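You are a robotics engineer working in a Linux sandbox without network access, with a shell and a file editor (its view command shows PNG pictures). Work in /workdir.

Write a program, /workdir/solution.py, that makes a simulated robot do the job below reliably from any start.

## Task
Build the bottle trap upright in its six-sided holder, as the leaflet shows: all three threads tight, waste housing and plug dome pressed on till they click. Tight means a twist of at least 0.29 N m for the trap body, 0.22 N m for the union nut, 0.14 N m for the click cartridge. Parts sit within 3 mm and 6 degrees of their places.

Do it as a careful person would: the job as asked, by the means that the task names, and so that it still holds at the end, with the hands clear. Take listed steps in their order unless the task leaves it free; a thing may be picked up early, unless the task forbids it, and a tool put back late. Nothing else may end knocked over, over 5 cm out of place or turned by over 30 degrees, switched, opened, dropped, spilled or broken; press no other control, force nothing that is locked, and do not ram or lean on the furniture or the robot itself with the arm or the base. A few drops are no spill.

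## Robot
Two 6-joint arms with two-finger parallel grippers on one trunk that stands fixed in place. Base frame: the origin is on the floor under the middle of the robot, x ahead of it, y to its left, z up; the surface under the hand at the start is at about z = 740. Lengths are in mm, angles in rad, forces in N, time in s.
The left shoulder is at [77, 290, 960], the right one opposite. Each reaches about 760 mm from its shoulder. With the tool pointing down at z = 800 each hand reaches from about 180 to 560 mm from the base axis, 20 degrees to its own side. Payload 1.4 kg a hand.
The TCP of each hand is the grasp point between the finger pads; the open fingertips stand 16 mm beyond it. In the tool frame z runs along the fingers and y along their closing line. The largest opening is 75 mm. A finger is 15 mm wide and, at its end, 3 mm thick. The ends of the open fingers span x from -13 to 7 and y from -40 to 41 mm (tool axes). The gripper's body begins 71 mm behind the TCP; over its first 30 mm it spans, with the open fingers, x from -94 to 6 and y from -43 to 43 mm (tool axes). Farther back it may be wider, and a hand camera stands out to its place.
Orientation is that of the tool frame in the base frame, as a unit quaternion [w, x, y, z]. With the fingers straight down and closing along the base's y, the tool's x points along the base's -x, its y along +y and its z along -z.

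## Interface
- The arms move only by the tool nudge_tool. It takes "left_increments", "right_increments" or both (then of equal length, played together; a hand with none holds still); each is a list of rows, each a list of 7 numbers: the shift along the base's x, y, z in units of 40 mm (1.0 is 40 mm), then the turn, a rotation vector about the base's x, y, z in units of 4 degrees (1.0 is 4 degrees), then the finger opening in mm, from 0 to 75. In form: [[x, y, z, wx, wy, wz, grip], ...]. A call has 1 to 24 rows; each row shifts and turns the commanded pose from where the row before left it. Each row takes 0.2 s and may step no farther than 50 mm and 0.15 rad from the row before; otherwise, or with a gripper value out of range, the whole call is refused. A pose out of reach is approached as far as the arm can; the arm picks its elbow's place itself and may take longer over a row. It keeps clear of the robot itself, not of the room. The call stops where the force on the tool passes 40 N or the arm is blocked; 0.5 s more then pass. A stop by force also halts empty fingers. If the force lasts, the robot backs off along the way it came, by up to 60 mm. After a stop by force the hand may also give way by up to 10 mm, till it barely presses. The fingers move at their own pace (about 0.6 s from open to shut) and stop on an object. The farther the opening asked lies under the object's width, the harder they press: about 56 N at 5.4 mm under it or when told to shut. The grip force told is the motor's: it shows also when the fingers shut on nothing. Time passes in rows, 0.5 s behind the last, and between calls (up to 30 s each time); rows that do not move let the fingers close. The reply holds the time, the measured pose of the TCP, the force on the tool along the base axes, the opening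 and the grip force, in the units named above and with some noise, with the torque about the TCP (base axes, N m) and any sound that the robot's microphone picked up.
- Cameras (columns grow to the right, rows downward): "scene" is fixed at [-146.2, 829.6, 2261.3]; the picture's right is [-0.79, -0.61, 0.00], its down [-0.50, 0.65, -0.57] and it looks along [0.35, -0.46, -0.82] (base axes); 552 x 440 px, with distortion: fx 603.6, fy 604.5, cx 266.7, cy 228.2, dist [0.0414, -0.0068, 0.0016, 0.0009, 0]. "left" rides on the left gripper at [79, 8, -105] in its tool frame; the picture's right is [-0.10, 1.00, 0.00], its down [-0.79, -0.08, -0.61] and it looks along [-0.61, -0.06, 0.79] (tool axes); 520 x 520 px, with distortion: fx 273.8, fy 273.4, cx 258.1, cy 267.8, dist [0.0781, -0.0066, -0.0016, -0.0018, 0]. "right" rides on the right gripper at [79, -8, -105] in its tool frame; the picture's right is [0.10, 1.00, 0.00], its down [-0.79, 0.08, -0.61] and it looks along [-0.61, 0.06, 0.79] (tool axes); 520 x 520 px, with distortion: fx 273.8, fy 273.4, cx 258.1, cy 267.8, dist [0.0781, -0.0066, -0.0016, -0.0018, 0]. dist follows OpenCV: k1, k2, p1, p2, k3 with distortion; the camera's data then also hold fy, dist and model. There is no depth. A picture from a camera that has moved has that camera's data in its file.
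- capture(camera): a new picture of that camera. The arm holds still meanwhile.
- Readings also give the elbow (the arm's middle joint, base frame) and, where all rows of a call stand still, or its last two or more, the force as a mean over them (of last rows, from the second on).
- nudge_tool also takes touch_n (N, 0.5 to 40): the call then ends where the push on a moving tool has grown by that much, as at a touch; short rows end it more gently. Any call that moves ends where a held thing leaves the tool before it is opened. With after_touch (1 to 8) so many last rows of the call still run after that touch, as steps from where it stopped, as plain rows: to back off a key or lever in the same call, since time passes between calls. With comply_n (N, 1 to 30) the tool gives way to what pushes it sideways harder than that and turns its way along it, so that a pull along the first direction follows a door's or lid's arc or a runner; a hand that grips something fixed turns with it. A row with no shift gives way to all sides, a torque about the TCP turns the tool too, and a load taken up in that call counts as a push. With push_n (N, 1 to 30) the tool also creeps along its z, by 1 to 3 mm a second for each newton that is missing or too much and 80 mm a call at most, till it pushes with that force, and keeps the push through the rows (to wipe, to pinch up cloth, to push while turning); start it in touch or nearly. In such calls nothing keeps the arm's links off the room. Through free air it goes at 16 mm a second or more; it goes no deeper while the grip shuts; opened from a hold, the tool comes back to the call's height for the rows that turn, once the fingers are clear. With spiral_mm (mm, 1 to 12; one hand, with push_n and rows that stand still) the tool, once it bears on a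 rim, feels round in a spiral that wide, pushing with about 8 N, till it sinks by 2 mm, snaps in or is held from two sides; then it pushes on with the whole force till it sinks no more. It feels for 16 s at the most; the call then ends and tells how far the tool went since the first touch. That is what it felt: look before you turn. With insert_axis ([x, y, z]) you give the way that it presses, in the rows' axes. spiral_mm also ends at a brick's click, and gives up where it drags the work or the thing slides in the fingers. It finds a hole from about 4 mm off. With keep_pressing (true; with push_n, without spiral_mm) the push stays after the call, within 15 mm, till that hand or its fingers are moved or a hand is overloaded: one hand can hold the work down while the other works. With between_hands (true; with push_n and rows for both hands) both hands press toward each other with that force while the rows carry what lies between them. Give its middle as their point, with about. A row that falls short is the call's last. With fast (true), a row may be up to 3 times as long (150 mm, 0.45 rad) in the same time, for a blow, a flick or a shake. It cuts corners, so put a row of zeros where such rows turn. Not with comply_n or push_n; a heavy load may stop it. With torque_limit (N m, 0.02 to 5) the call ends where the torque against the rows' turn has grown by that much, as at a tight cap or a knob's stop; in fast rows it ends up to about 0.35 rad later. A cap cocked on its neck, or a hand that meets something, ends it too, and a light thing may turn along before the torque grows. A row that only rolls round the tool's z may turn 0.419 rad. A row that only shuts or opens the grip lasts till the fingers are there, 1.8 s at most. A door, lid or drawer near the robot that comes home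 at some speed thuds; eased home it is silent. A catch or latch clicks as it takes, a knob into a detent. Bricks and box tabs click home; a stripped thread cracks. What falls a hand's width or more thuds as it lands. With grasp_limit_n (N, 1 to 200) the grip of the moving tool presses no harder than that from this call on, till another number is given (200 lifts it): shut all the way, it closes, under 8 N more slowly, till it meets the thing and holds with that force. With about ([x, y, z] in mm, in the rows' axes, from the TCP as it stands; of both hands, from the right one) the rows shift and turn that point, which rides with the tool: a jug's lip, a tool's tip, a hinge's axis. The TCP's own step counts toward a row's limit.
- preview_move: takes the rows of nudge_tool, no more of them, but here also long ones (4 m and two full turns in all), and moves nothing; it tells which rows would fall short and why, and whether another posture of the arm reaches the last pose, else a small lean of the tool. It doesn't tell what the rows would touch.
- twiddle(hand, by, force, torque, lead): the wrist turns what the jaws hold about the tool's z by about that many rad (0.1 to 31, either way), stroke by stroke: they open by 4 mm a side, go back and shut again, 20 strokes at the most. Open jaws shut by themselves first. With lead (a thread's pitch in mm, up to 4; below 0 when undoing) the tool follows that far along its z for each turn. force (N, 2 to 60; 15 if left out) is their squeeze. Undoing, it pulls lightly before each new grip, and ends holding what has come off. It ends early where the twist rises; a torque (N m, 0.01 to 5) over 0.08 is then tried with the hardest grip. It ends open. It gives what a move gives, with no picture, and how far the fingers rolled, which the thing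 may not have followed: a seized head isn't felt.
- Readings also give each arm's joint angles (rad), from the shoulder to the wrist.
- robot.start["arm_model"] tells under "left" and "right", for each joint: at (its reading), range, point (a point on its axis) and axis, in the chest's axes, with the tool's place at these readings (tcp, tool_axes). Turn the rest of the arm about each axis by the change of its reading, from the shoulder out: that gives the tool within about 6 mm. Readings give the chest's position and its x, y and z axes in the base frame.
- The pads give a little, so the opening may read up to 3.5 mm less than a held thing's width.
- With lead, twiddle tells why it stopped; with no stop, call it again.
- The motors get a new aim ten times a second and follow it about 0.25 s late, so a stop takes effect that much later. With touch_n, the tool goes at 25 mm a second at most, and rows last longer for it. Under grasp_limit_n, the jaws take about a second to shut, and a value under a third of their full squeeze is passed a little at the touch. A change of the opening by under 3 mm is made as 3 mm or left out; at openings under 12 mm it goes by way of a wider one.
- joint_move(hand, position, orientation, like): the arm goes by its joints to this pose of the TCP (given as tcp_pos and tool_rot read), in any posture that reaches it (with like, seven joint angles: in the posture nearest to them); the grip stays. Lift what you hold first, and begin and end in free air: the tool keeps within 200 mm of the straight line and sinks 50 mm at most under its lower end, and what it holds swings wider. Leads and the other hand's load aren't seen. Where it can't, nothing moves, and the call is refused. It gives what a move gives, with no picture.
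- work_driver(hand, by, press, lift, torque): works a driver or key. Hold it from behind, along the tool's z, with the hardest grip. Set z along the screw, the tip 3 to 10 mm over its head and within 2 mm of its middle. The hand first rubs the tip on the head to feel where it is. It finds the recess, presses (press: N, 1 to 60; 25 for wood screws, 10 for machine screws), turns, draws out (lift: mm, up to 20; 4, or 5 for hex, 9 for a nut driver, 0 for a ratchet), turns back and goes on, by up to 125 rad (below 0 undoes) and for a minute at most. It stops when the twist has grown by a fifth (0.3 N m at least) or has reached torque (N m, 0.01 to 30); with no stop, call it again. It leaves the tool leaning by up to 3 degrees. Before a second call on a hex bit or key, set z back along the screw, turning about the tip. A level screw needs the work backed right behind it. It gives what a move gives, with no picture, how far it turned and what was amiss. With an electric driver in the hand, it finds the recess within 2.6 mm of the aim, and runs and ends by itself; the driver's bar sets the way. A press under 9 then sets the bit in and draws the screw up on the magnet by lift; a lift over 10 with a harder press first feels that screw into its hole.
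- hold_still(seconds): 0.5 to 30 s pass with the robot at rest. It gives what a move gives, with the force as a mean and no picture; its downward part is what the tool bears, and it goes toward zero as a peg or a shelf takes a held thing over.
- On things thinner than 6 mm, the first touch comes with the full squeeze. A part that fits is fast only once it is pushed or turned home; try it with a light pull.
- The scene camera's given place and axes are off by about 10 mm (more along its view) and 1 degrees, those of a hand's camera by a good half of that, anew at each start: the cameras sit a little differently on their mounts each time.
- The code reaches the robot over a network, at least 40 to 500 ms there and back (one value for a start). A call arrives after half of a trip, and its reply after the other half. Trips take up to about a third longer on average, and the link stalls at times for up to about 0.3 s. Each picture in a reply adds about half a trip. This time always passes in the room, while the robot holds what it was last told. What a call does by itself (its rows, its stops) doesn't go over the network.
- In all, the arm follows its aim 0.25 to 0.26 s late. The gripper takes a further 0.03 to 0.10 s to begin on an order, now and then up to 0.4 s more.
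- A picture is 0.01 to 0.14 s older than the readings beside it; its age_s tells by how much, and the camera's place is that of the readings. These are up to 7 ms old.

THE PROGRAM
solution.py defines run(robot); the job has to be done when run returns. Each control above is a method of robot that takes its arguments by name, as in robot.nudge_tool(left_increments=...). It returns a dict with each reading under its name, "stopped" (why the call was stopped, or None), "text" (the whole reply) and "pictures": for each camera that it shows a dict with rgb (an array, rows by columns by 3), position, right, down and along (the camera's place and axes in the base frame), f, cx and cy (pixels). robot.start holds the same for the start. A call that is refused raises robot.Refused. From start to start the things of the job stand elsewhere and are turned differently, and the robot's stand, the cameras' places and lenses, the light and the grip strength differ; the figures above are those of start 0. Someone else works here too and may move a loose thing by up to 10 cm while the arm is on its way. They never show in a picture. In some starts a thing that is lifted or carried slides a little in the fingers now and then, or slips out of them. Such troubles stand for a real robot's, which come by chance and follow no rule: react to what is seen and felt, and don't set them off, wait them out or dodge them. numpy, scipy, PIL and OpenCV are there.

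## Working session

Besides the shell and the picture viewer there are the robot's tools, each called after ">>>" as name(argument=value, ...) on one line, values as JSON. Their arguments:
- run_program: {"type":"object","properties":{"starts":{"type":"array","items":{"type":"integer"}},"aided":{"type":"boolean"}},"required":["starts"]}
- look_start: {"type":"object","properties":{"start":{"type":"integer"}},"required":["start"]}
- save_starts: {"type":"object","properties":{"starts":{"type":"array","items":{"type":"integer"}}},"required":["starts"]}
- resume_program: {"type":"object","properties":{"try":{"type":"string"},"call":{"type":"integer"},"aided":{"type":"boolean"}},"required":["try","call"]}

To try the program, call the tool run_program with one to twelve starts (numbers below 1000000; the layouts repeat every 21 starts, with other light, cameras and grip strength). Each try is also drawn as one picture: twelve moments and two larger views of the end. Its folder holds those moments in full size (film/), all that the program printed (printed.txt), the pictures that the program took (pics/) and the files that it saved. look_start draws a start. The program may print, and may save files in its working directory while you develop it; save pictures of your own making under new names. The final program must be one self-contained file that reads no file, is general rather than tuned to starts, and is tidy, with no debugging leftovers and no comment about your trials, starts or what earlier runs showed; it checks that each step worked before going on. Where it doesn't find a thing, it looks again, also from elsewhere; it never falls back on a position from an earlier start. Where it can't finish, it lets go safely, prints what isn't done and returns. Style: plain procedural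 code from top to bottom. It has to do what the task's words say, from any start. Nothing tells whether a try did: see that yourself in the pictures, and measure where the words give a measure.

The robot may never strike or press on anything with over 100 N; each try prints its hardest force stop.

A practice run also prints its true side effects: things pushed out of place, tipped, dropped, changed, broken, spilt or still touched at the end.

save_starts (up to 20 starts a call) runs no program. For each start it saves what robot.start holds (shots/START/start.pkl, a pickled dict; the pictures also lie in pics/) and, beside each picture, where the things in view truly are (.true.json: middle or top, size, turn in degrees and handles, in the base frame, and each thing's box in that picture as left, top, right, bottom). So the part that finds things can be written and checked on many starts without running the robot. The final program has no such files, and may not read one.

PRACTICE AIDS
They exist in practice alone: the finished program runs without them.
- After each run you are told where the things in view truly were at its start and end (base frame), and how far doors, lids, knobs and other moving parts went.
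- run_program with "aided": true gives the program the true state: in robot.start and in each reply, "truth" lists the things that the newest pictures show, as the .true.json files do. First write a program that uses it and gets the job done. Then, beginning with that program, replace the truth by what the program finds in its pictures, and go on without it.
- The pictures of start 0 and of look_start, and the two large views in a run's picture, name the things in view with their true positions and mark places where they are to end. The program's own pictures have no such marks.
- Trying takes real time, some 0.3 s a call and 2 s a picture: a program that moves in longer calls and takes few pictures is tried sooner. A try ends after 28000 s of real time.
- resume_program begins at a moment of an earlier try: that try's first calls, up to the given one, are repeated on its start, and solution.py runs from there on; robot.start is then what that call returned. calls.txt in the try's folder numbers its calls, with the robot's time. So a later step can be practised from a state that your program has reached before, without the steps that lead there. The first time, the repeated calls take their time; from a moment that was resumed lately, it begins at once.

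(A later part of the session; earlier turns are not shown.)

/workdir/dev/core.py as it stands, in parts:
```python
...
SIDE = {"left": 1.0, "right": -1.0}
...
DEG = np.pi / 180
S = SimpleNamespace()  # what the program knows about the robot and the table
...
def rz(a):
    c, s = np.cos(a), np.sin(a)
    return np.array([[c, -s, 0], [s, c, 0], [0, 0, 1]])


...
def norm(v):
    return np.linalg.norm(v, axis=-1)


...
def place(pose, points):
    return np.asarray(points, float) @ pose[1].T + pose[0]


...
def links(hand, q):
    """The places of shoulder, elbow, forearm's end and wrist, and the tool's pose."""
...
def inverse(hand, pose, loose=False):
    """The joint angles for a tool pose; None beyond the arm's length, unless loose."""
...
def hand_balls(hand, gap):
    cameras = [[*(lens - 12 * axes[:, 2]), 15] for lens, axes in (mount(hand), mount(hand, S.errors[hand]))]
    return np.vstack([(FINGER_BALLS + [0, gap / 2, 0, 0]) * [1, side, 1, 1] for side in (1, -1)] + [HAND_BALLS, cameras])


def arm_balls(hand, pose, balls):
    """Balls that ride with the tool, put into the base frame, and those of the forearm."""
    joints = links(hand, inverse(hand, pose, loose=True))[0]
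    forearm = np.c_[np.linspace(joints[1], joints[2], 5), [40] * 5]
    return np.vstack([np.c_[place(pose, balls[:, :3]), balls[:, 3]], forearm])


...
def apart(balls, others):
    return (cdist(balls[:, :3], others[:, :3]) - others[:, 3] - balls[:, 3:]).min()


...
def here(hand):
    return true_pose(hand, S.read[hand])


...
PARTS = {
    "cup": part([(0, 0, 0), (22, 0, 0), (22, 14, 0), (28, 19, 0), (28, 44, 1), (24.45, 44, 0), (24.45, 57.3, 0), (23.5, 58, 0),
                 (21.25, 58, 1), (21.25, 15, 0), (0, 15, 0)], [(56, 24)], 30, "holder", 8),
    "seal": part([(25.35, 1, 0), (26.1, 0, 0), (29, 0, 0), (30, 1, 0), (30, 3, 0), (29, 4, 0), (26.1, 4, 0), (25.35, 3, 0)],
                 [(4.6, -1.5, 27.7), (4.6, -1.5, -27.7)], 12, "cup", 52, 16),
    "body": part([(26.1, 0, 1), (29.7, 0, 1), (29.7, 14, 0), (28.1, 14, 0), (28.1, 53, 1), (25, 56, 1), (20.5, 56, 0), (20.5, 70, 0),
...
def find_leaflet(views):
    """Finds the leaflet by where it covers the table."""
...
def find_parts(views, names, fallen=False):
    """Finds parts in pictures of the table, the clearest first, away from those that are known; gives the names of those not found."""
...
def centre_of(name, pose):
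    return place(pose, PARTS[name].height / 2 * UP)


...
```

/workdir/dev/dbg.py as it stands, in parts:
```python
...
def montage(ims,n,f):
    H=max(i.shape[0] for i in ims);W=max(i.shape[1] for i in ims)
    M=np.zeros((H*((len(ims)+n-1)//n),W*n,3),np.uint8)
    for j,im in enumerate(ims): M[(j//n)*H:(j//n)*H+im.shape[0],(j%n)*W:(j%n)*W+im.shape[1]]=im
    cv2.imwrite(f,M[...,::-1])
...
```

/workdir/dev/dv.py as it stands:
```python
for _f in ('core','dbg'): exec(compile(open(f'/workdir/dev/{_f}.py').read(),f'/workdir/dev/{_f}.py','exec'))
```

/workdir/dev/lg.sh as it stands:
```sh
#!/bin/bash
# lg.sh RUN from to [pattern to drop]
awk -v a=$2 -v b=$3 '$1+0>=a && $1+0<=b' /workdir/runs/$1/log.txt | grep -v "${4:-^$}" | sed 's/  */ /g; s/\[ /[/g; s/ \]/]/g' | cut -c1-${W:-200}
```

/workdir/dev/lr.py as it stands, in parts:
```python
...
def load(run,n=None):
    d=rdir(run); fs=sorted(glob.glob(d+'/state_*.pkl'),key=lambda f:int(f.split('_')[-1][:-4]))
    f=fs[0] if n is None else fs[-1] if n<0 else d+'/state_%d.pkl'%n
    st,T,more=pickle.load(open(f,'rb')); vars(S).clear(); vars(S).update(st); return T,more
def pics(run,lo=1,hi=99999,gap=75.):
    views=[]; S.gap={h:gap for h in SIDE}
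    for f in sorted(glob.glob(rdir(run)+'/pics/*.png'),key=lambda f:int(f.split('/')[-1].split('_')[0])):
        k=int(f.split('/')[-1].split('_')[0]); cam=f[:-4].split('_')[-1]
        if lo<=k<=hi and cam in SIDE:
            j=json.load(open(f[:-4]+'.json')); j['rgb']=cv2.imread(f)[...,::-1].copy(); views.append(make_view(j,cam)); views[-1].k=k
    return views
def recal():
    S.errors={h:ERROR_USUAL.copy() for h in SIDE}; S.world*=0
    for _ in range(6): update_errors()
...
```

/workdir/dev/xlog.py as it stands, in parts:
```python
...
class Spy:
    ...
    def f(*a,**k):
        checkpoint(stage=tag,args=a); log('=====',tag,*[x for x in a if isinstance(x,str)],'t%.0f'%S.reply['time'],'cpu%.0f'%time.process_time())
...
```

```bash
cd /workdir/dev; ./lg.sh 045_start4 0 999; python3 - <<'EOF'
import os; os.chdir('/workdir/dev'); exec(open('lr.py').read())
fs=sorted(glob.glob('/workdir/runs/045_start4/pics/*left.png'),key=lambda f:int(f.split('/')[-1].split('_')[0]))[-8:]
montage([cv2.imread(f)[40:400,100:420,::-1] for f in fs],4,'a.png'); print(fs[0])
EOF
```

```text
 221 start at [517.6 106.4 874.6] lag [0. 0. 0.] F [-8.5, 2.1, -0.1] T [0.05, 0.01, 0.12] gap 38.9
 222 T[cup [520.0, 100.0] yaw -93.0 tilt 1 z [748.0, 807.0]] T[body [522.0, 92.0] yaw -69.0 tilt 1 z [801.0, 874.0]]
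 223 opened at [517.9 106.9 874.1] lag [-0.3 -0.4 0.5] F [-3.7, 1.5, 0.3] T [-0.01, 0.04, 0.05] gap 54.9
 224 T[cup [520.0, 100.0] yaw -93.0 tilt 0 z [748.0, 806.0]] T[body [523.0, 92.0] yaw -69.0 tilt 0 z [801.0, 873.0]]
 224 [518.46 102.02 799.67]
 225 a-84 at [516.9 107.2 872.3] lag [-0.6 -0.9 1.8] F [4.2, -1.5, 0.4] T [0.0, 0.04, -0.03] gap 55.0
 226 T[cup [521.0, 100.0] yaw -92.0 tilt 1 z [748.0, 807.0]] T[body [525.0, 92.0] yaw -68.0 tilt 1 z [801.0, 874.0]]
 227 a-64 at [515.6 104.9 872.3] lag [-0.7 0.5 1.8] F [6.4, -1.8, 0.0] T [-0.01, 0.11, -0.05] gap 55.0
 228 T[cup [520.0, 101.0] yaw -89.0 tilt 0 z [748.0, 806.0]] T[body [524.0, 93.0] yaw -65.0 tilt 0 z [801.0, 873.0]]
 229 a-44 at [514.4 104.2 873.] lag [-0.4 -0.2 1.1] F [-5.3, 1.9, -1.4] T [0.01, -0.02, -0.06] gap 55.0
 230 T[cup [520.0, 101.0] yaw -89.0 tilt 1 z [748.0, 807.0]] T[body [524.0, 94.0] yaw -65.0 tilt 1 z [801.0, 874.0]]
 231 a-24 at [517. 101.7 873.7] lag [-3.4 0.6 0.3] F [5.1, -3.2, 0.7] T [0.06, 0.03, -0.03] gap 55.0
 232 T[cup [521.0, 101.0] yaw -89.0 tilt 1 z [748.0, 807.0]] T[body [525.0, 93.0] yaw -65.0 tilt 1 z [801.0, 874.0]]
 233 a-4 at [516.9 100. 874.2] lag [-3.1 0.7 -0.1] F [1.3, -0.4, -0.2] T [-0.04, 0.05, -0.01] gap 54.9
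 234 T[cup [520.0, 100.0] yaw -88.0 tilt 0 z [748.0, 806.0]] T[body [524.0, 92.0] yaw -63.0 tilt 0 z [801.0, 873.0]]
 235 a16 at [517.6 98.5 874.] lag [-3. 0.6 0.1] F [1.6, -0.3, 1.1] T [0.0, 0.02, -0.08] gap 54.9
 236 T[cup [520.0, 100.0] yaw -87.0 tilt 0 z [748.0, 806.0]] T[body [524.0, 92.0] yaw -63.0 tilt 0 z [801.0, 873.0]]
 236 END t415 cpu1 T[cup [520.0, 100.0] yaw -87.0 tilt 0 z [748.0, 806.0]] T[seal [520.0, 100.0] yaw -159.0 tilt 0 z [792.0, 796.0]] T[body [524.0, 92.0] yaw -63.0 tilt 0 z [801.0, 873.0]]
/workdir/runs/045_start4/pics/257_left.png
```

View /workdir/dev/a.png

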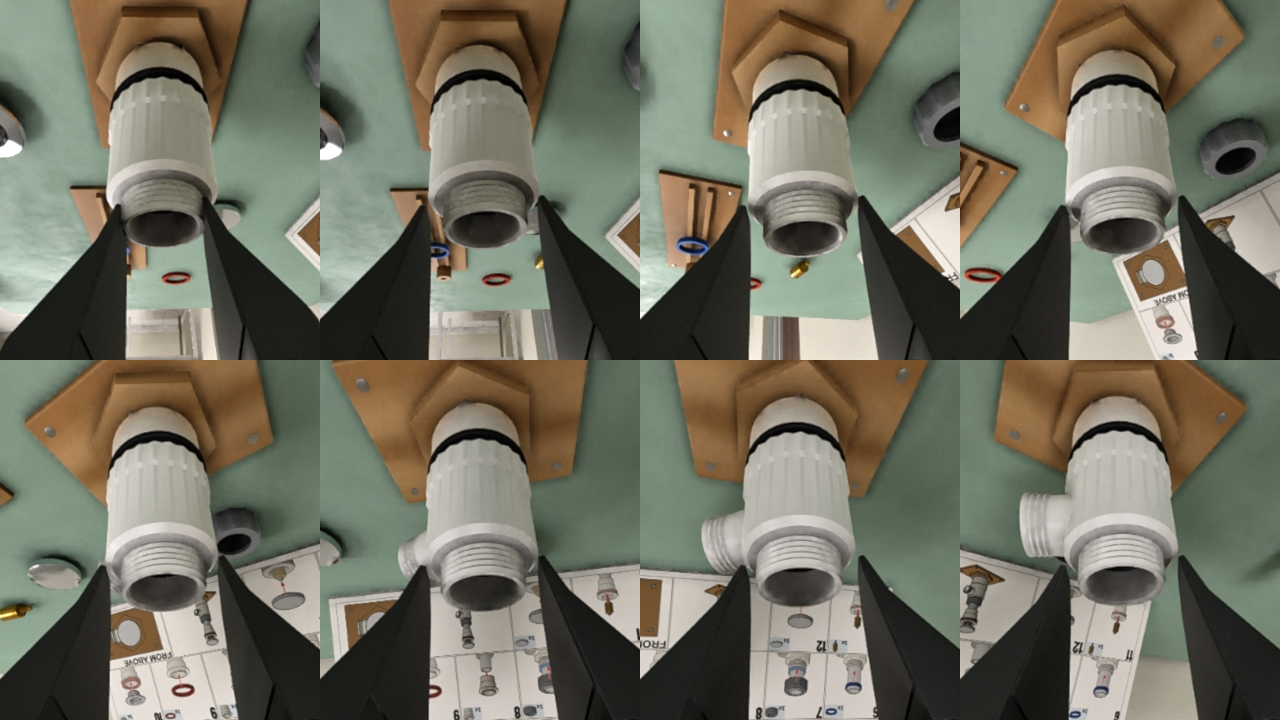

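```bash
cd /workdir/dev && ./lg.sh 044_start15 200 400 ' reg \|see cup\|send24\|send1 .*T \[[-0-9.]*, [-0-9.]*, -*0.[01]' | cut -c1-180
```

```text
 204 lowered 6.0 of 6.0 at [514.5 101.7 869.] lag [0.3 0.8 -0.5] F [-1.1, 0.7, 3.2] T [0.08, 0.29, -0.07] gap 39.0
 209 see body 0.64(0.60)/346 moved [0.5 0.4 -0.9] at [0.5 0.4 97.1] lean [0.2 1.] T[body [526.0, 106.0] yaw 51.0 tilt 0 z [802.0, 874.0]]
 209 SEAT body True
 209 ===== tighten body t318 cpu53
 210 strokes [22. 36. -84.]
 243 send48 at [518.5 104.2 872.4] lag [1.9 1.1 -2.1] F [-5.5, -0.1, 0.4] T [-0.05, -0.03, 0.11] gap 39.8
 247 send48 at [515.8 98.7 870.4] lag [0. 0. 0.] F [2.1, -1.6, 0.3] T [0.02, 0.02, 0.04] gap 39.8
 249 send1 at [516.3 99.2 871.3] lag [-0. -0.3 -1.] F [6.7, -4.4, 1.6] T [0.0, 0.2, 0.42] gap 39.8
 250 send1 at [516.7 99.8 870.8] lag [-0.4 -0.8 -0.5] F [0.2, -1.0, 0.1] T [0.07, 0.05, 0.64] gap 39.8
 251 send1 at [516.1 99. 870.6] lag [0.1 0.1 -0.3] F [-4.2, 0.9, 0.4] T [0.1, 0.06, 0.74] gap 39.8
 254 screwed body 740
 254 ===== build_in tube t433 cpu55
 254 direct tube 132 1.00
 254 take tube left 0 [30. 30.] q2 2.00
 256 resting tube 14 0.40/138 [-1.9 -0.4 1.6] [0. 0.1 0.] T[tube [410.0, 530.0] yaw -35.0 tilt 0 z [740.0, 840.0]]
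 260 resting tube 4 0.43/136 [0.6 -0.3 1.9] [-0. 0. -0.] T[tube [410.0, 530.0] yaw -35.0 tilt 0 z [740.0, 840.0]]
 270 held tube 0.58/136 [0.2 0. 0.1] [-0. -0. 0.] gap 31.2 T[tube [396.0, 519.0] yaw -36.0 tilt 1 z [787.0, 887.0]]
 270 taken True gap 31.2
 270 ===== put_in tube left t451 cpu55
 273 watch True right [473. 17. 904.]
 275 see body 0.79(0.78)/429 moved [0. -0. -0.1] at [0. -0. 127.9] lean [0.5 0.2] T[body [526.0, 106.0] yaw 47.0 tilt 0 z [796.0, 868.0]]
 275 see tube 0.67(0.62)/241 moved [-0.7 0.9 0.8] at [-5. 0.6 146.7] lean [1.2 -0.7] T[tube [515.0, 100.0] yaw -90.0 tilt 1 z [886.0, 987.0]]
 278 see body 0.80(0.79)/426 moved [0.1 0. -0.] at [0.1 0. 127.9] lean [0.6 0.3] T[body [526.0, 106.0] yaw 47.0 tilt 0 z [796.0, 868.0]]
 278 see tube 0.70(0.67)/225 moved [-0.3 -0.1 0.] at [0.6 -0.4 138.3] lean [0.2 -0.2] T[tube [520.0, 99.0] yaw -90.0 tilt 1 z [878.0, 978.0]]
 296 lowered 46.8 of 46.0 at [514.7 103.9 913.3] lag [1.1 -0.8 -0.8] F [-0.2, 0.0, 2.8] T [0.04, 0.13, 0.01] gap 31.2
 301 see tube 0.68(0.60)/154 moved [0.2 0.4 0.3] at [0.2 0.4 134.3] lean [0.9 0.] T[tube [520.0, 100.0] yaw -90.0 tilt 0 z [824.0, 924.0]]
 301 SEAT tube True
 301 ===== build_in washer t487 cpu57
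 301 direct washer 88 0.93
 301 take washer left 0 [300. 37.] q2 1.06
 305 resting washer 14 0.85/126 [-0.5 -2.6 -0.4] [-0.1 0.1 0.] T[washer [461.0, -156.0] yaw -91.0 tilt 0 z [754.0, 762.0]]
 311 resting washer 4 0.77/120 [1.6 0.9 2.2] [-0.1 0.1 -0.] T[washer [461.0, -156.0] yaw -91.0 tilt 0 z [754.0, 762.0]]
 317 resting washer 4 0.78/122 [-0.2 0.2 -0.4] [-0.1 0.1 0.] T[washer [461.0, -156.0] yaw -91.0 tilt 0 z [754.0, 762.0]]
 321 held washer 0.69/122 [-1.2 0. -0.8] [0. -0. -0.] gap 40.3 T[washer [452.0, -143.0] yaw -91.0 tilt 0 z [804.0, 812.0]]
 321 taken True gap 40.3
 321 ===== put_in washer left t514 cpu58
 326 watch True right [458. -7. 991.]
 328 see tube 0.59(0.55)/188 moved [0.8 0.5 -2.3] at [0.8 0.5 181.7] lean [0.5 0.2] T[tube [520.0, 100.0] yaw -90.0 tilt 0 z [824.0, 924.0]]
 328 see washer 0.67(0.65)/170 moved [-0.3 0.4 0.2] at [-0.1 -1.5 208.2] lean [0.4 0.5] T[washer [519.0, 98.0] yaw -54.0 tilt 0 z [948.0, 956.0]]
 332 see tube 0.63(0.62)/158 moved [0. -0.1 0.1] at [0.8 0.5 181.8] lean [0.5 0.2] T[tube [520.0, 100.0] yaw -90.0 tilt 0 z [824.0, 924.0]]
 332 see washer 0.67(0.64)/168 moved [0.5 1.4 -0.1] at [2. 1.9 192.1] lean [0.4 0.4] T[washer [521.0, 102.0] yaw -54.0 tilt 0 z [932.0, 940.0]]
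 335 see tube 0.62(0.60)/145 moved [-0.1 -0. 0.2] at [0.7 0.5 182.] lean [0.6 0.1] T[tube [520.0, 100.0] yaw -90.0 tilt 0 z [824.0, 924.0]]
 335 see washer 0.65(0.63)/166 moved [0.2 -0. -0.2] at [0.8 0.1 190.3] lean [0.3 0.3] T[washer [520.0, 100.0] yaw -54.0 tilt 0 z [930.0, 938.0]]
 357 lowered 55.4 of 55.0 at [513.7 103.5 880.5] lag [-4.6 -0.1 -4.8] F [0.5, -0.6, 1.3] T [-0.02, 0.01, 0.03] gap 40.3
 362 see washer 0.81(0.77)/154 moved [0.3 0.3 -0.5] at [0.3 0.3 131.5] lean [0.6 0.6] T[washer [520.0, 100.0] yaw -54.0 tilt 0 z [868.0, 876.0]]
 362 SEAT washer True
 362 ===== build_in nut t559 cpu61
 362 direct nut 192 1.00
 362 take nut left 0 [330. 30.] q2 2.08
 363 !! None left hand out of reach, approached as far as the arm can: row 12 (row 12: the arm would meet the other arm; short by 17.0 mm and 0.052 rad)
 364 !! None left hand out of reach, approached as far as the arm can: row 1 (row 1: the arm would meet the other arm; short by 12.0 mm and 0.035 rad)
 365 resting nut 14 0.63/175 [0.5 -0.2 0.2] [-0. 0.1 -0.] T[nut [401.0, 58.0] yaw -139.0 tilt 0 z [740.0, 764.0]]
 366 !! None left hand out of reach, approached as far as the arm can: row 1 (row 1: the arm would meet the other arm; short by 11.0 mm and 0.017 rad)
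 367 !! None left hand out of reach, approached as far as the arm can: row 1 (row 1: the arm would meet the other arm; short by 10.0 mm and 0.017 rad)
 368 !! None left hand out of reach, approached as far as the arm can: row 1 (row 1: the arm would meet the other arm; short by 36.0 mm and 0.017 rad)
 369 !! None left hand out of reach, approached as far as the arm can: row 1 (row 1: the arm would meet the other arm; short by 34.0 mm and 0.017 rad)
 370 !! None left hand out of reach, approached as far as the arm can: row 1 (row 1: the arm would meet the other arm; short by 34.0 mm and 0.017 rad)
 371 !! None left hand out of reach, approached as far as the arm can: row 1 (row 1: the arm would meet the other arm; short by 35.0 mm and 0.017 rad)
 372 !! None left hand out of reach, approached as far as the arm can: row 1 (row 1: the arm would meet the other arm; short by 35.0 mm and 0.017 rad)
 373 !! None left hand out of reach, approached as far as the arm can: row 1 (row 1: the arm would meet the other arm; short by 36.0 mm and 0.017 rad)
 374 resting nut 4 0.64/175 [0. -0.1 0.1] [-0. 0. -0.] T[nut [401.0, 58.0] yaw -139.0 tilt 0 z [740.0, 764.0]]
 375 !! None left hand out of reach, approached as far as the arm can: row 1 (row 1: the arm would meet the other arm; short by 34.0 mm and 0.017 rad)
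 376 !! None left hand out of reach, approached as far as the arm can: row 1 (row 1: the arm would meet the other arm; short by 35.0 mm and 0.017 rad)
 377 !! None left hand out of reach, approached as far as the arm can: row 1 (row 1: the arm would meet the other arm; short by 34.0 mm and 0.017 rad)
 378 !! None left hand out of reach, approached as far as the arm can: row 1 (row 1: the arm would meet the other arm; short by 35.0 mm and 0.017 rad)
 379 !! None left hand out of reach, approached as far as the arm can: row 1 (row 1: the arm would meet the other arm; short by 34.0 mm and 0.017 rad)
 380 !! None left hand out of reach, approached as far as the arm can: row 1 (row 1: the arm would meet the other arm; short by 35.0 mm and 0.017 rad)
 384 taken False gap 70.1
 384 direct nut 191 1.00
 384 take nut left 0 [330. 30.] q2 2.08
 386 resting nut 14 0.61/171 [0. 0.1 -0.1] [0. 0. -0.] T[nut [401.0, 58.0] yaw -139.0 tilt 0 z [740.0, 764.0]]
 390 resting nut 4 0.61/160 [0.3 0.5 0.1] [-0. 0.1 -0.] T[nut [401.0, 58.0] yaw -139.0 tilt 0 z [740.0, 764.0]]
 395 !! None left hand out of reach, approached as far as the arm can: row 2 (row 2: the arm would meet the other arm; short by 8.0 mm and 0.0 rad)
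 396 !! None left hand out of reach, approached as far as the arm can: row 1 (row 1: the arm would meet the other arm; short by 10.0 mm and 0.0 rad)
 397 held nut 0.66/162 [-1.1 -0. -0.6] [0. 0. -0.] gap 50.3 T[nut [400.0, 59.0] yaw -138.0 tilt 0 z [750.0, 774.0]]
 397 taken True gap 50.3
 397 ===== put_in nut left t600 cpu63
 398 !! None left hand out of reach, approached as far as the arm can: row 1 (row 1: the arm would meet the other arm; short by 32.0 mm and 0.07 rad)
 398 END t602 cpu63 T[cup [520.0, 100.0] yaw 27.0 tilt 0 z [748.0, 806.0]] T[seal [520.0, 101.0] yaw -35.0 tilt 0 z [792.0, 796.0]] T[body [526.0, 106.0] yaw 47.0 tilt 0 z [796.0, 
```

```bash
cd /workdir/dev && python3 - <<'EOF'
import os; os.chdir('/workdir/dev'); exec(open('lr.py').read())
T,m=load('044_start15',397)
def seg(a,b,c,d):
    P=np.linspace(a,b,40); Q=np.linspace(c,d,40); return cdist(P,Q).min()
B={h:arm_balls(h,here(h),hand_balls(h,S.gap[h])) for h in SIDE}
print(apart(B['left'],B['right']))
D=cdist(B['left'][:,:3],B['right'][:,:3])-B['left'][:,3:]-B['right'][:,3]; i,j=np.unravel_index(D.argmin(),D.shape); print(i,j,len(D),B['left'][i],B['right'][j])
L={h:links(h,inverse(h,S.read[h])) for h in SIDE}
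P={h:list(L[h][0])+[place(L[h][1],[-44,0,-71]),L[h][1][0]] for h in SIDE}
print(np.array(P['left']),np.array(P['right']))
print(np.array([[seg(P['left'][i],P['left'][i+1],P['right'][j],P['right'][j+1]) for j in range(5)] for i in range(5)]))
EOF
grep -c 'meet' ../runs/0*/printed.txt ../runs/044*/log.txt | grep -v ':0'; ./lg.sh 044_start18 380 700 ' reg \|send24\|send1 .*T \[[-0-9.]*, [-0-9.]*, -*0.[01]' | cut -c1-170 | grep -v 'resting\|held\|taken'
```

```text
28.64671739342802
52 1 63 [381.78  71.19 981.19  38.  ] [431.16  23.58 983.97   2.  ]
[[  76.31  288.43  960.  ]
 [ 195.68  203.71 1179.7 ]
 [ 338.36  102.46  997.99]
 [ 365.97   82.86  932.19]
 [ 404.36   61.73  847.57]
 [ 399.3    65.8   764.29]] [[  76.9  -289.31  960.  ]
 [ 132.63 -254.03 1215.63]
 [ 342.99 -120.91 1174.96]
 [ 392.92  -89.32 1130.41]
 [ 435.66  -23.32 1076.57]
 [ 459.2     1.9  1000.49]]
[[463.46 356.51 354.66 345.97 346.07]
 [444.44 282.85 239.35 177.38 157.23]
 [449.95 285.02 239.35 177.38 141.04]
 [464.57 317.79 263.94 192.29 141.11]
 [493.   379.88 320.85 246.28 173.12]]
../runs/044_start15/log.txt:19
 400 lowered 55.5 of 55.0 at [515.8 -101.3 884.5] lag [0.1 -0.4 -1.1] F [-4.2, -1.9, 2.0] T [-0.14, 0.05, -0.05] gap 39.2
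 405 see washer 0.77(0.66)/152 moved [-0.1 -0.2 -0.2] at [-0.1 -0.2 131.8] lean [0.6 -0.] T[washer [520.0, -100.0] yaw -22.0 tilt 0 z [868.0, 876.0]]
 405 SEAT washer True
 405 ===== build_in nut t594 cpu67
 405 direct nut 76 0.91
 405 take nut right 0 [30. 37.] q2 1.13
 430 ===== put_in nut right t624 cpu69
 433 watch True left [450. 9. 967.]
 435 see tube 0.69(0.66)/155 moved [0.9 0.2 -0.7] at [0.9 0.2 183.3] lean [1.4 0.2] T[tube [520.0, -100.0] yaw -165.0 tilt 0 z [824.0, 924.0]]
 435 see nut 0.78(0.72)/237 moved [1.4 0.3 -0.8] at [-1. 2.4 204.7] lean [0.3 0.] T[nut [518.0, -98.0] yaw -71.0 tilt 1 z [945.0, 969.0]]
 440 see tube 0.73(0.72)/119 moved [0.1 -0. -0.2] at [1. 0.2 183.1] lean [1.5 0.4] T[tube [520.0, -100.0] yaw -165.0 tilt 0 z [824.0, 924.0]]
 440 see nut 0.77(0.72)/216 moved [0.1 -0.1 -0.7] at [0.8 0.4 191.2] lean [1.8 0.1] T[nut [520.0, -100.0] yaw -71.0 tilt 1 z [931.0, 956.0]]
 464 lowered 64.5 of 64.0 at [513.3 -102.5 878.8] lag [-0.7 -1.9 -2.2] F [-1.5, -1.8, 4.1] T [-0.05, 0.13, 0.02] gap 51.3
 469 see nut 0.72(0.69)/226 moved [0.3 0. -0.1] at [0.3 0. 133.9] lean [0.6 0.2] T[nut [520.0, -100.0] yaw -70.0 tilt 0 z [862.0, 886.0]]
 469 SEAT nut True
 469 ===== tighten nut t664 cpu71
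 470 strokes [22. 84. -36.]
 483 send25 at [517.1 -97.9 882.2] lag [0.3 0.8 -0.8] F [-7.8, -5.1, -0.7] T [0.0, -0.1, -0.01] gap 50.8
 504 send48 at [517.3 -98.9 878.2] lag [0. 0. 0.] F [3.6, 2.1, 2.2] T [-0.06, 0.08, -0.02] gap 51.0
 506 send1 at [517.5 -98.7 878.2] lag [-0.3 1.3 -1.7] F [7.4, 3.4, 4.0] T [-0.3, 0.3, 0.36] gap 51.0
 507 send1 at [517.3 -98.5 877.7] lag [0. 1.2 -1.2] F [-0.7, -1.1, 2.9] T [-0.15, 0.09, 0.31] gap 51.0
 508 send1 at [517.2 -98.2 877.8] lag [0.2 1. -1.4] F [-5.2, -2.8, 0.8] T [-0.08, 0.03, 0.34] gap 51.0
 512 send48 at [520.9 -104.6 876.3] lag [0. 0. 0.] F [-6.0, -2.0, 0.5] T [0.01, -0.07, 0.0] gap 51.0
 515 send1 at [521.1 -105.2 876.2] lag [-0.8 0.4 0.3] F [-6.8, -3.4, -2.7] T [-0.02, -0.11, 0.4] gap 51.0
 516 send1 at [520.6 -104.6 876.2] lag [-0.4 -0.2 0.2] F [-7.1, -3.0, 0.1] T [0.05, -0.04, 0.36] gap 51.0
 517 send1 at [520.4 -104.5 876.1] lag [-0.4 -0.2 0.3] F [-6.3, -3.6, -2.0] T [0.13, -0.03, 0.37] gap 51.0
 518 send1 at [521. -104.8 876.6] lag [-1.1 0.1 -0.2] F [-0.4, -0.6, 0.2] T [-0.03, -0.03, 0.41] gap 51.0
 519 send1 at [520.5 -104.8 876.4] lag [-0.7 0.2 0.] F [4.5, 0.9, 1.1] T [-0.03, 0.07, 0.4] gap 51.0
 520 send1 at [520.2 -104.3 876.4] lag [-0.5 -0.3 0.] F [3.2, -0.2, 0.8] T [-0.11, 0.24, 0.58] gap 51.0
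 521 send1 at [519.9 -103.8 877.3] lag [-0.3 -0.8 -0.8] F [9.2, 2.0, 1.4] T [-0.11, 0.54, 0.81] gap 51.0
 524 screwed nut 735
 524 ===== build_in housing t789 cpu74
 524 direct housing 76 0.84
 524 take housing left 0 [0. 48.] q2 1.87
 539 ===== put_in housing left t805 cpu74
 543 watch True right [453. -198. 980.]
 545 see tube 0.61(0.51)/151 moved [0.2 -0.3 -0.6] at [0.2 -0.3 183.4] lean [1.1 -0.1] T[tube [520.0, -100.0] yaw -170.0 tilt 0 z [824.0, 924.0]]
 545 see housing 0.73(0.67)/283 moved [0.5 -0.5 -0.6] at [-1.9 -1.7 202.3] lean [1.1 -0.3] T[housing [518.0, -102.0] yaw 38.0 tilt 1 z [942.0, 992.0]]
 550 see tube 0.68(0.59)/121 moved [-0.1 -0.2 -0.] at [0.1 -0.5 183.4] lean [1.1 -0.3] T[tube [520.0, -100.0] yaw -170.0 tilt 0 z [824.0, 924.0]]
 550 see housing 0.72(0.66)/283 moved [0.5 0.9 -0.1] at [1. 0.8 193.2] lean [1. -0.2] T[housing [521.0, -99.0] yaw 38.0 tilt 0 z [933.0, 983.0]]
 553 see tube 0.67(0.58)/119 moved [-0. -0. 0.1] at [0.1 -0.6 183.5] lean [1.1 -0.3] T[tube [520.0, -100.0] yaw -170.0 tilt 0 z [824.0, 924.0]]
 553 see housing 0.73(0.67)/282 moved [0.9 1. 0.4] at [1.1 0.6 192.8] lean [1. -0.2] T[housing [521.0, -99.0] yaw 38.0 tilt 0 z [933.0, 982.0]]
 556 see tube 0.66(0.57)/117 moved [0. -0.1 -0.2] at [0.1 -0.6 183.3] lean [1.1 -0.4] T[tube [520.0, -100.0] yaw -170.0 tilt 0 z [824.0, 924.0]]
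 556 see housing 0.72(0.68)/281 moved [0.6 0.1 -0.] at [0.9 -0. 191.5] lean [1. -0.3] T[housing [520.0, -100.0] yaw 38.0 tilt 0 z [931.0, 981.0]]
 565 lowered 16.5 of 17.0 at [517.1 -97.2 956.8] lag [-2.9 -0.4 -3.1] F [4.6, -2.5, 3.3] T [0.09, 0.05, 0.01] gap 55.7
 576 !! None heard: snap
 583 pressed True at [517.8 -95.3 956.1] lag [-0.8 -2.1 0.6] F [-5.9, 4.4, -3.5] T [-0.04, -0.05, -0.02] gap 55.7
 588 see housing 0.71(0.66)/360 moved [0.3 0.3 -0.4] at [0.3 0.3 192.1] lean [0.5 0.] T[housing [520.0, -100.0] yaw 38.0 tilt 0 z [908.0, 957.0]]
 588 SEAT housing True
 588 ===== build_in gasket t857 cpu78
 588 direct gasket 212 0.84
 588 take gasket right 1 [345. 30.] q2 2.48
 604 ===== put_in gasket right t875 cpu79
 609 watch True left [460. -33. 997.]
 611 see housing 0.73(0.73)/356 moved [-0. -0. -0.] at [-0. -0. 217.] lean [0.3 0.] T[housing [520.0, -100.0] yaw 38.0 tilt 0 z [908.0, 957.0]]
 611 see gasket 0.76(0.63)/204 moved [-1.9 -1. 0.7] at [-4.2 -0.6 237.3] lean [0.4 0.4] T[gasket [515.0, -100.0] yaw -118.0 tilt 1 z [976.0, 985.0]]
 615 see housing 0.71(0.70)/359 moved [0.1 -0. -0.] at [0. -0. 217.] lean [0.5 0.] T[housing [520.0, -100.0] yaw 38.0 tilt 0 z [908.0, 957.0]]
 615 see gasket 0.70(0.67)/185 moved [0.3 -0.1 0.5] at [-0.2 0.5 227.8] lean [0.3 -0.4] T[gasket [520.0, -99.0] yaw -118.0 tilt 1 z [967.0, 976.0]]
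 627 see gasket 0.81(0.80)/188 moved [0.8 -0.6 -0.4] at [0.8 -0.6 215.6] lean [0.9 -0.5] T[gasket [520.0, -100.0] yaw -117.0 tilt 0 z [952.0, 960.0]]
 627 SEAT gasket True
 627 ===== build_in strainer t910 cpu82
 627 direct strainer 32 1.00
 627 take strainer right 0 [345. 30.] q2 1.08
 648 ===== put_in strainer right t932 cpu83
 651 watch True left [457. 0. 1027.]
 653 see housing 0.67(0.61)/342 moved [-0.1 0. -0.1] at [-0.1 0. 216.9] lean [0.3 0.] T[housing [520.0, -100.0] yaw 38.0 tilt 0 z [908.0, 957.0]]
 653 see strainer 0.62(0.60)/279 moved [-2.8 -1.2 1.2] at [-6.1 -0.7 239.6] lean [1.1 0.1] T[strainer [513.0, -100.0] yaw -81.0 tilt 0 z [979.0, 1001.0]]
 656 see housing 0.71(0.64)/325 moved [0.1 0. -0.2] at [-0. 0. 216.7] lean [0.4 -0.] T[housing [520.0, -100.0] yaw 38.0 tilt 0 z [908.0, 957.0]]
 656 see strainer 0.58(0.58)/276 moved [0.1 0.3 0.2] at [-0. 0.7 227.2] lean [-0.1 -0.1] T[strainer [520.0, -99.0] yaw -81.0 tilt 1 z [966.0, 989.0]]
 667 lowered 11.7 of 6.0 at [518.6 -100.9 974.4] lag [1. 0.1 1.2] F [3.8, 0.5, 1.0] T [-0.02, 0.06, 0.05] gap 57.0
 672 see strainer 0.68(0.67)/303 moved [0.4 -0.5 0.2] at [0.4 -0.5 212.2] lean [0.7 0.] T[strainer [520.0, -100.0] yaw -81.0 tilt 0 z [941.0, 963.0]]
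 672 SEAT strainer True
 672 ===== build_in cartridge t957 cpu85
 672 direct cartridge 0 0.00
 672 END t957 cpu86 T[cup [520.0, -100.0] yaw 27.0 tilt 0 z [748.0, 806.0]] T[seal [519.0, -101.0] yaw 177.0 tilt 0 z [792.0, 796.0]] T[body [528.0, -97.0] yaw 24.0 tilt 
```

```bash
cd /workdir/dev && export OMP_NUM_THREADS=1 && cat > mk.py <<'EOF'
exec(open('lr.py').read()); import sys
for i in map(int,sys.argv[1:]):
    run=f'03[78]_start{i}'; T,m=load(run); S.sightings=[s for s in S.sightings if s.q[2]>0.9]; recal(); S.leaflet_doubt=0; S.hold={}
    V=[v for v in pics(run) if inverse(v.hand,v.tool,True)[2]>0.6 and inverse(v.hand,v.read,True)[2]>0.5]; S.places={}; find_leaflet(V); miss=find_parts(V,list(PARTS))
    out=[]
    for n in PARTS:
        t=T[n]
        if n in S.places and norm((centre_of(n,S.places[n])-t['centre'])[:2])<14: out.append('%s %.0f'%(n[:3],100*max(f.score for f,k in S.finds if k==n)))
        else:
            out.append(n.upper()+'!'); S.places[n]=(np.array([*t['centre'][:2],t['foot_top_z'][0]]),rz(t['yaw']*DEG))
    print(i,*out,flush=True); pickle.dump((S.fixed,S.places,S.errors),open(f'lay{i}.pkl','wb'))
EOF
(python3 mk.py 0 1 2 3 4 5 6 7 8 9 10 > mk1.txt 2>&1 &) ; python3 mk.py 11 12 13 14 15 16 17 18 19 20 > mk2.txt 2>&1; sleep 45; cat mk1.txt mk2.txt
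```

```text
0 cup 76 sea 96 bod 73 tub 51 was 81 nut 58 hou 60 gas 77 str 72 car 61 dom 62
1 cup 79 sea 93 bod 80 tub 59 was 68 nut 68 hou 77 gas 67 str 73 car 59 dom 61
2 cup 67 sea 88 bod 66 tub 44 was 64 nut 52 hou 58 gas 60 str 55 car 50 dom 56
3 cup 65 sea 78 bod 61 tub 44 was 67 nut 55 hou 53 gas 44 str 63 car 47 dom 52
4 cup 72 sea 87 bod 72 tub 53 was 65 nut 58 hou 70 gas 58 str 63 car 53 dom 56
5 cup 76 sea 91 bod 71 tub 45 was 70 nut 67 hou 74 gas 63 str 70 car 61 dom 57
6 cup 71 sea 94 bod 72 tub 39 was 81 nut 68 hou 72 gas 75 str 75 car 67 dom 63
7 cup 62 sea 96 bod 67 tub 45 was 78 nut 61 hou 79 gas 68 str 70 car 50 dom 63
8 cup 78 sea 94 bod 75 tub 44 was 83 nut 73 hou 80 gas 66 str 73 car 63 dom 62
9 cup 64 sea 74 bod 55 tub 39 was 59 nut 57 hou 58 gas 56 str 66 car 53 dom 56
10 cup 77 sea 93 bod 71 tub 55 was 73 nut 64 hou 73 gas 67 str 65 car 57 dom 60
11 cup 74 sea 93 bod 70 tub 58 was 76 nut 59 hou 73 gas 58 str 72 car 59 dom 61
12 cup 72 sea 92 bod 62 tub 58 was 66 nut 62 hou 70 gas 59 str 64 car 55 dom 57
13 cup 79 sea 94 bod 57 tub 48 was 79 nut 62 hou 65 gas 59 str 72 car 58 dom 43
14 cup 74 sea 93 bod 68 tub 60 was 73 nut 62 hou 61 gas 58 str 70 car 54 dom 55
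15 cup 75 sea 93 bod 74 tub 57 was 81 nut 64 hou 76 gas 72 str 66 car 55 dom 60
16 cup 71 sea 88 bod 49 tub 51 was 79 nut 55 hou 70 gas 61 STRAINER! car 51 dom 53
17 cup 66 sea 92 bod 66 tub 51 was 72 nut 60 hou 61 gas 64 str 71 car 55 dom 56
18 cup 72 sea 95 bod 73 tub 59 was 82 nut 60 hou 76 gas 83 str 74 car 64 dom 64
19 cup 66 sea 87 bod 61 tub 54 was 64 nut 55 hou 68 gas 57 str 63 car 48 dom 55
20 cup 82 sea 92 bod 68 tub 48 was 85 nut 72 hou 76 gas 79 str 77 car 64 dom 66
```

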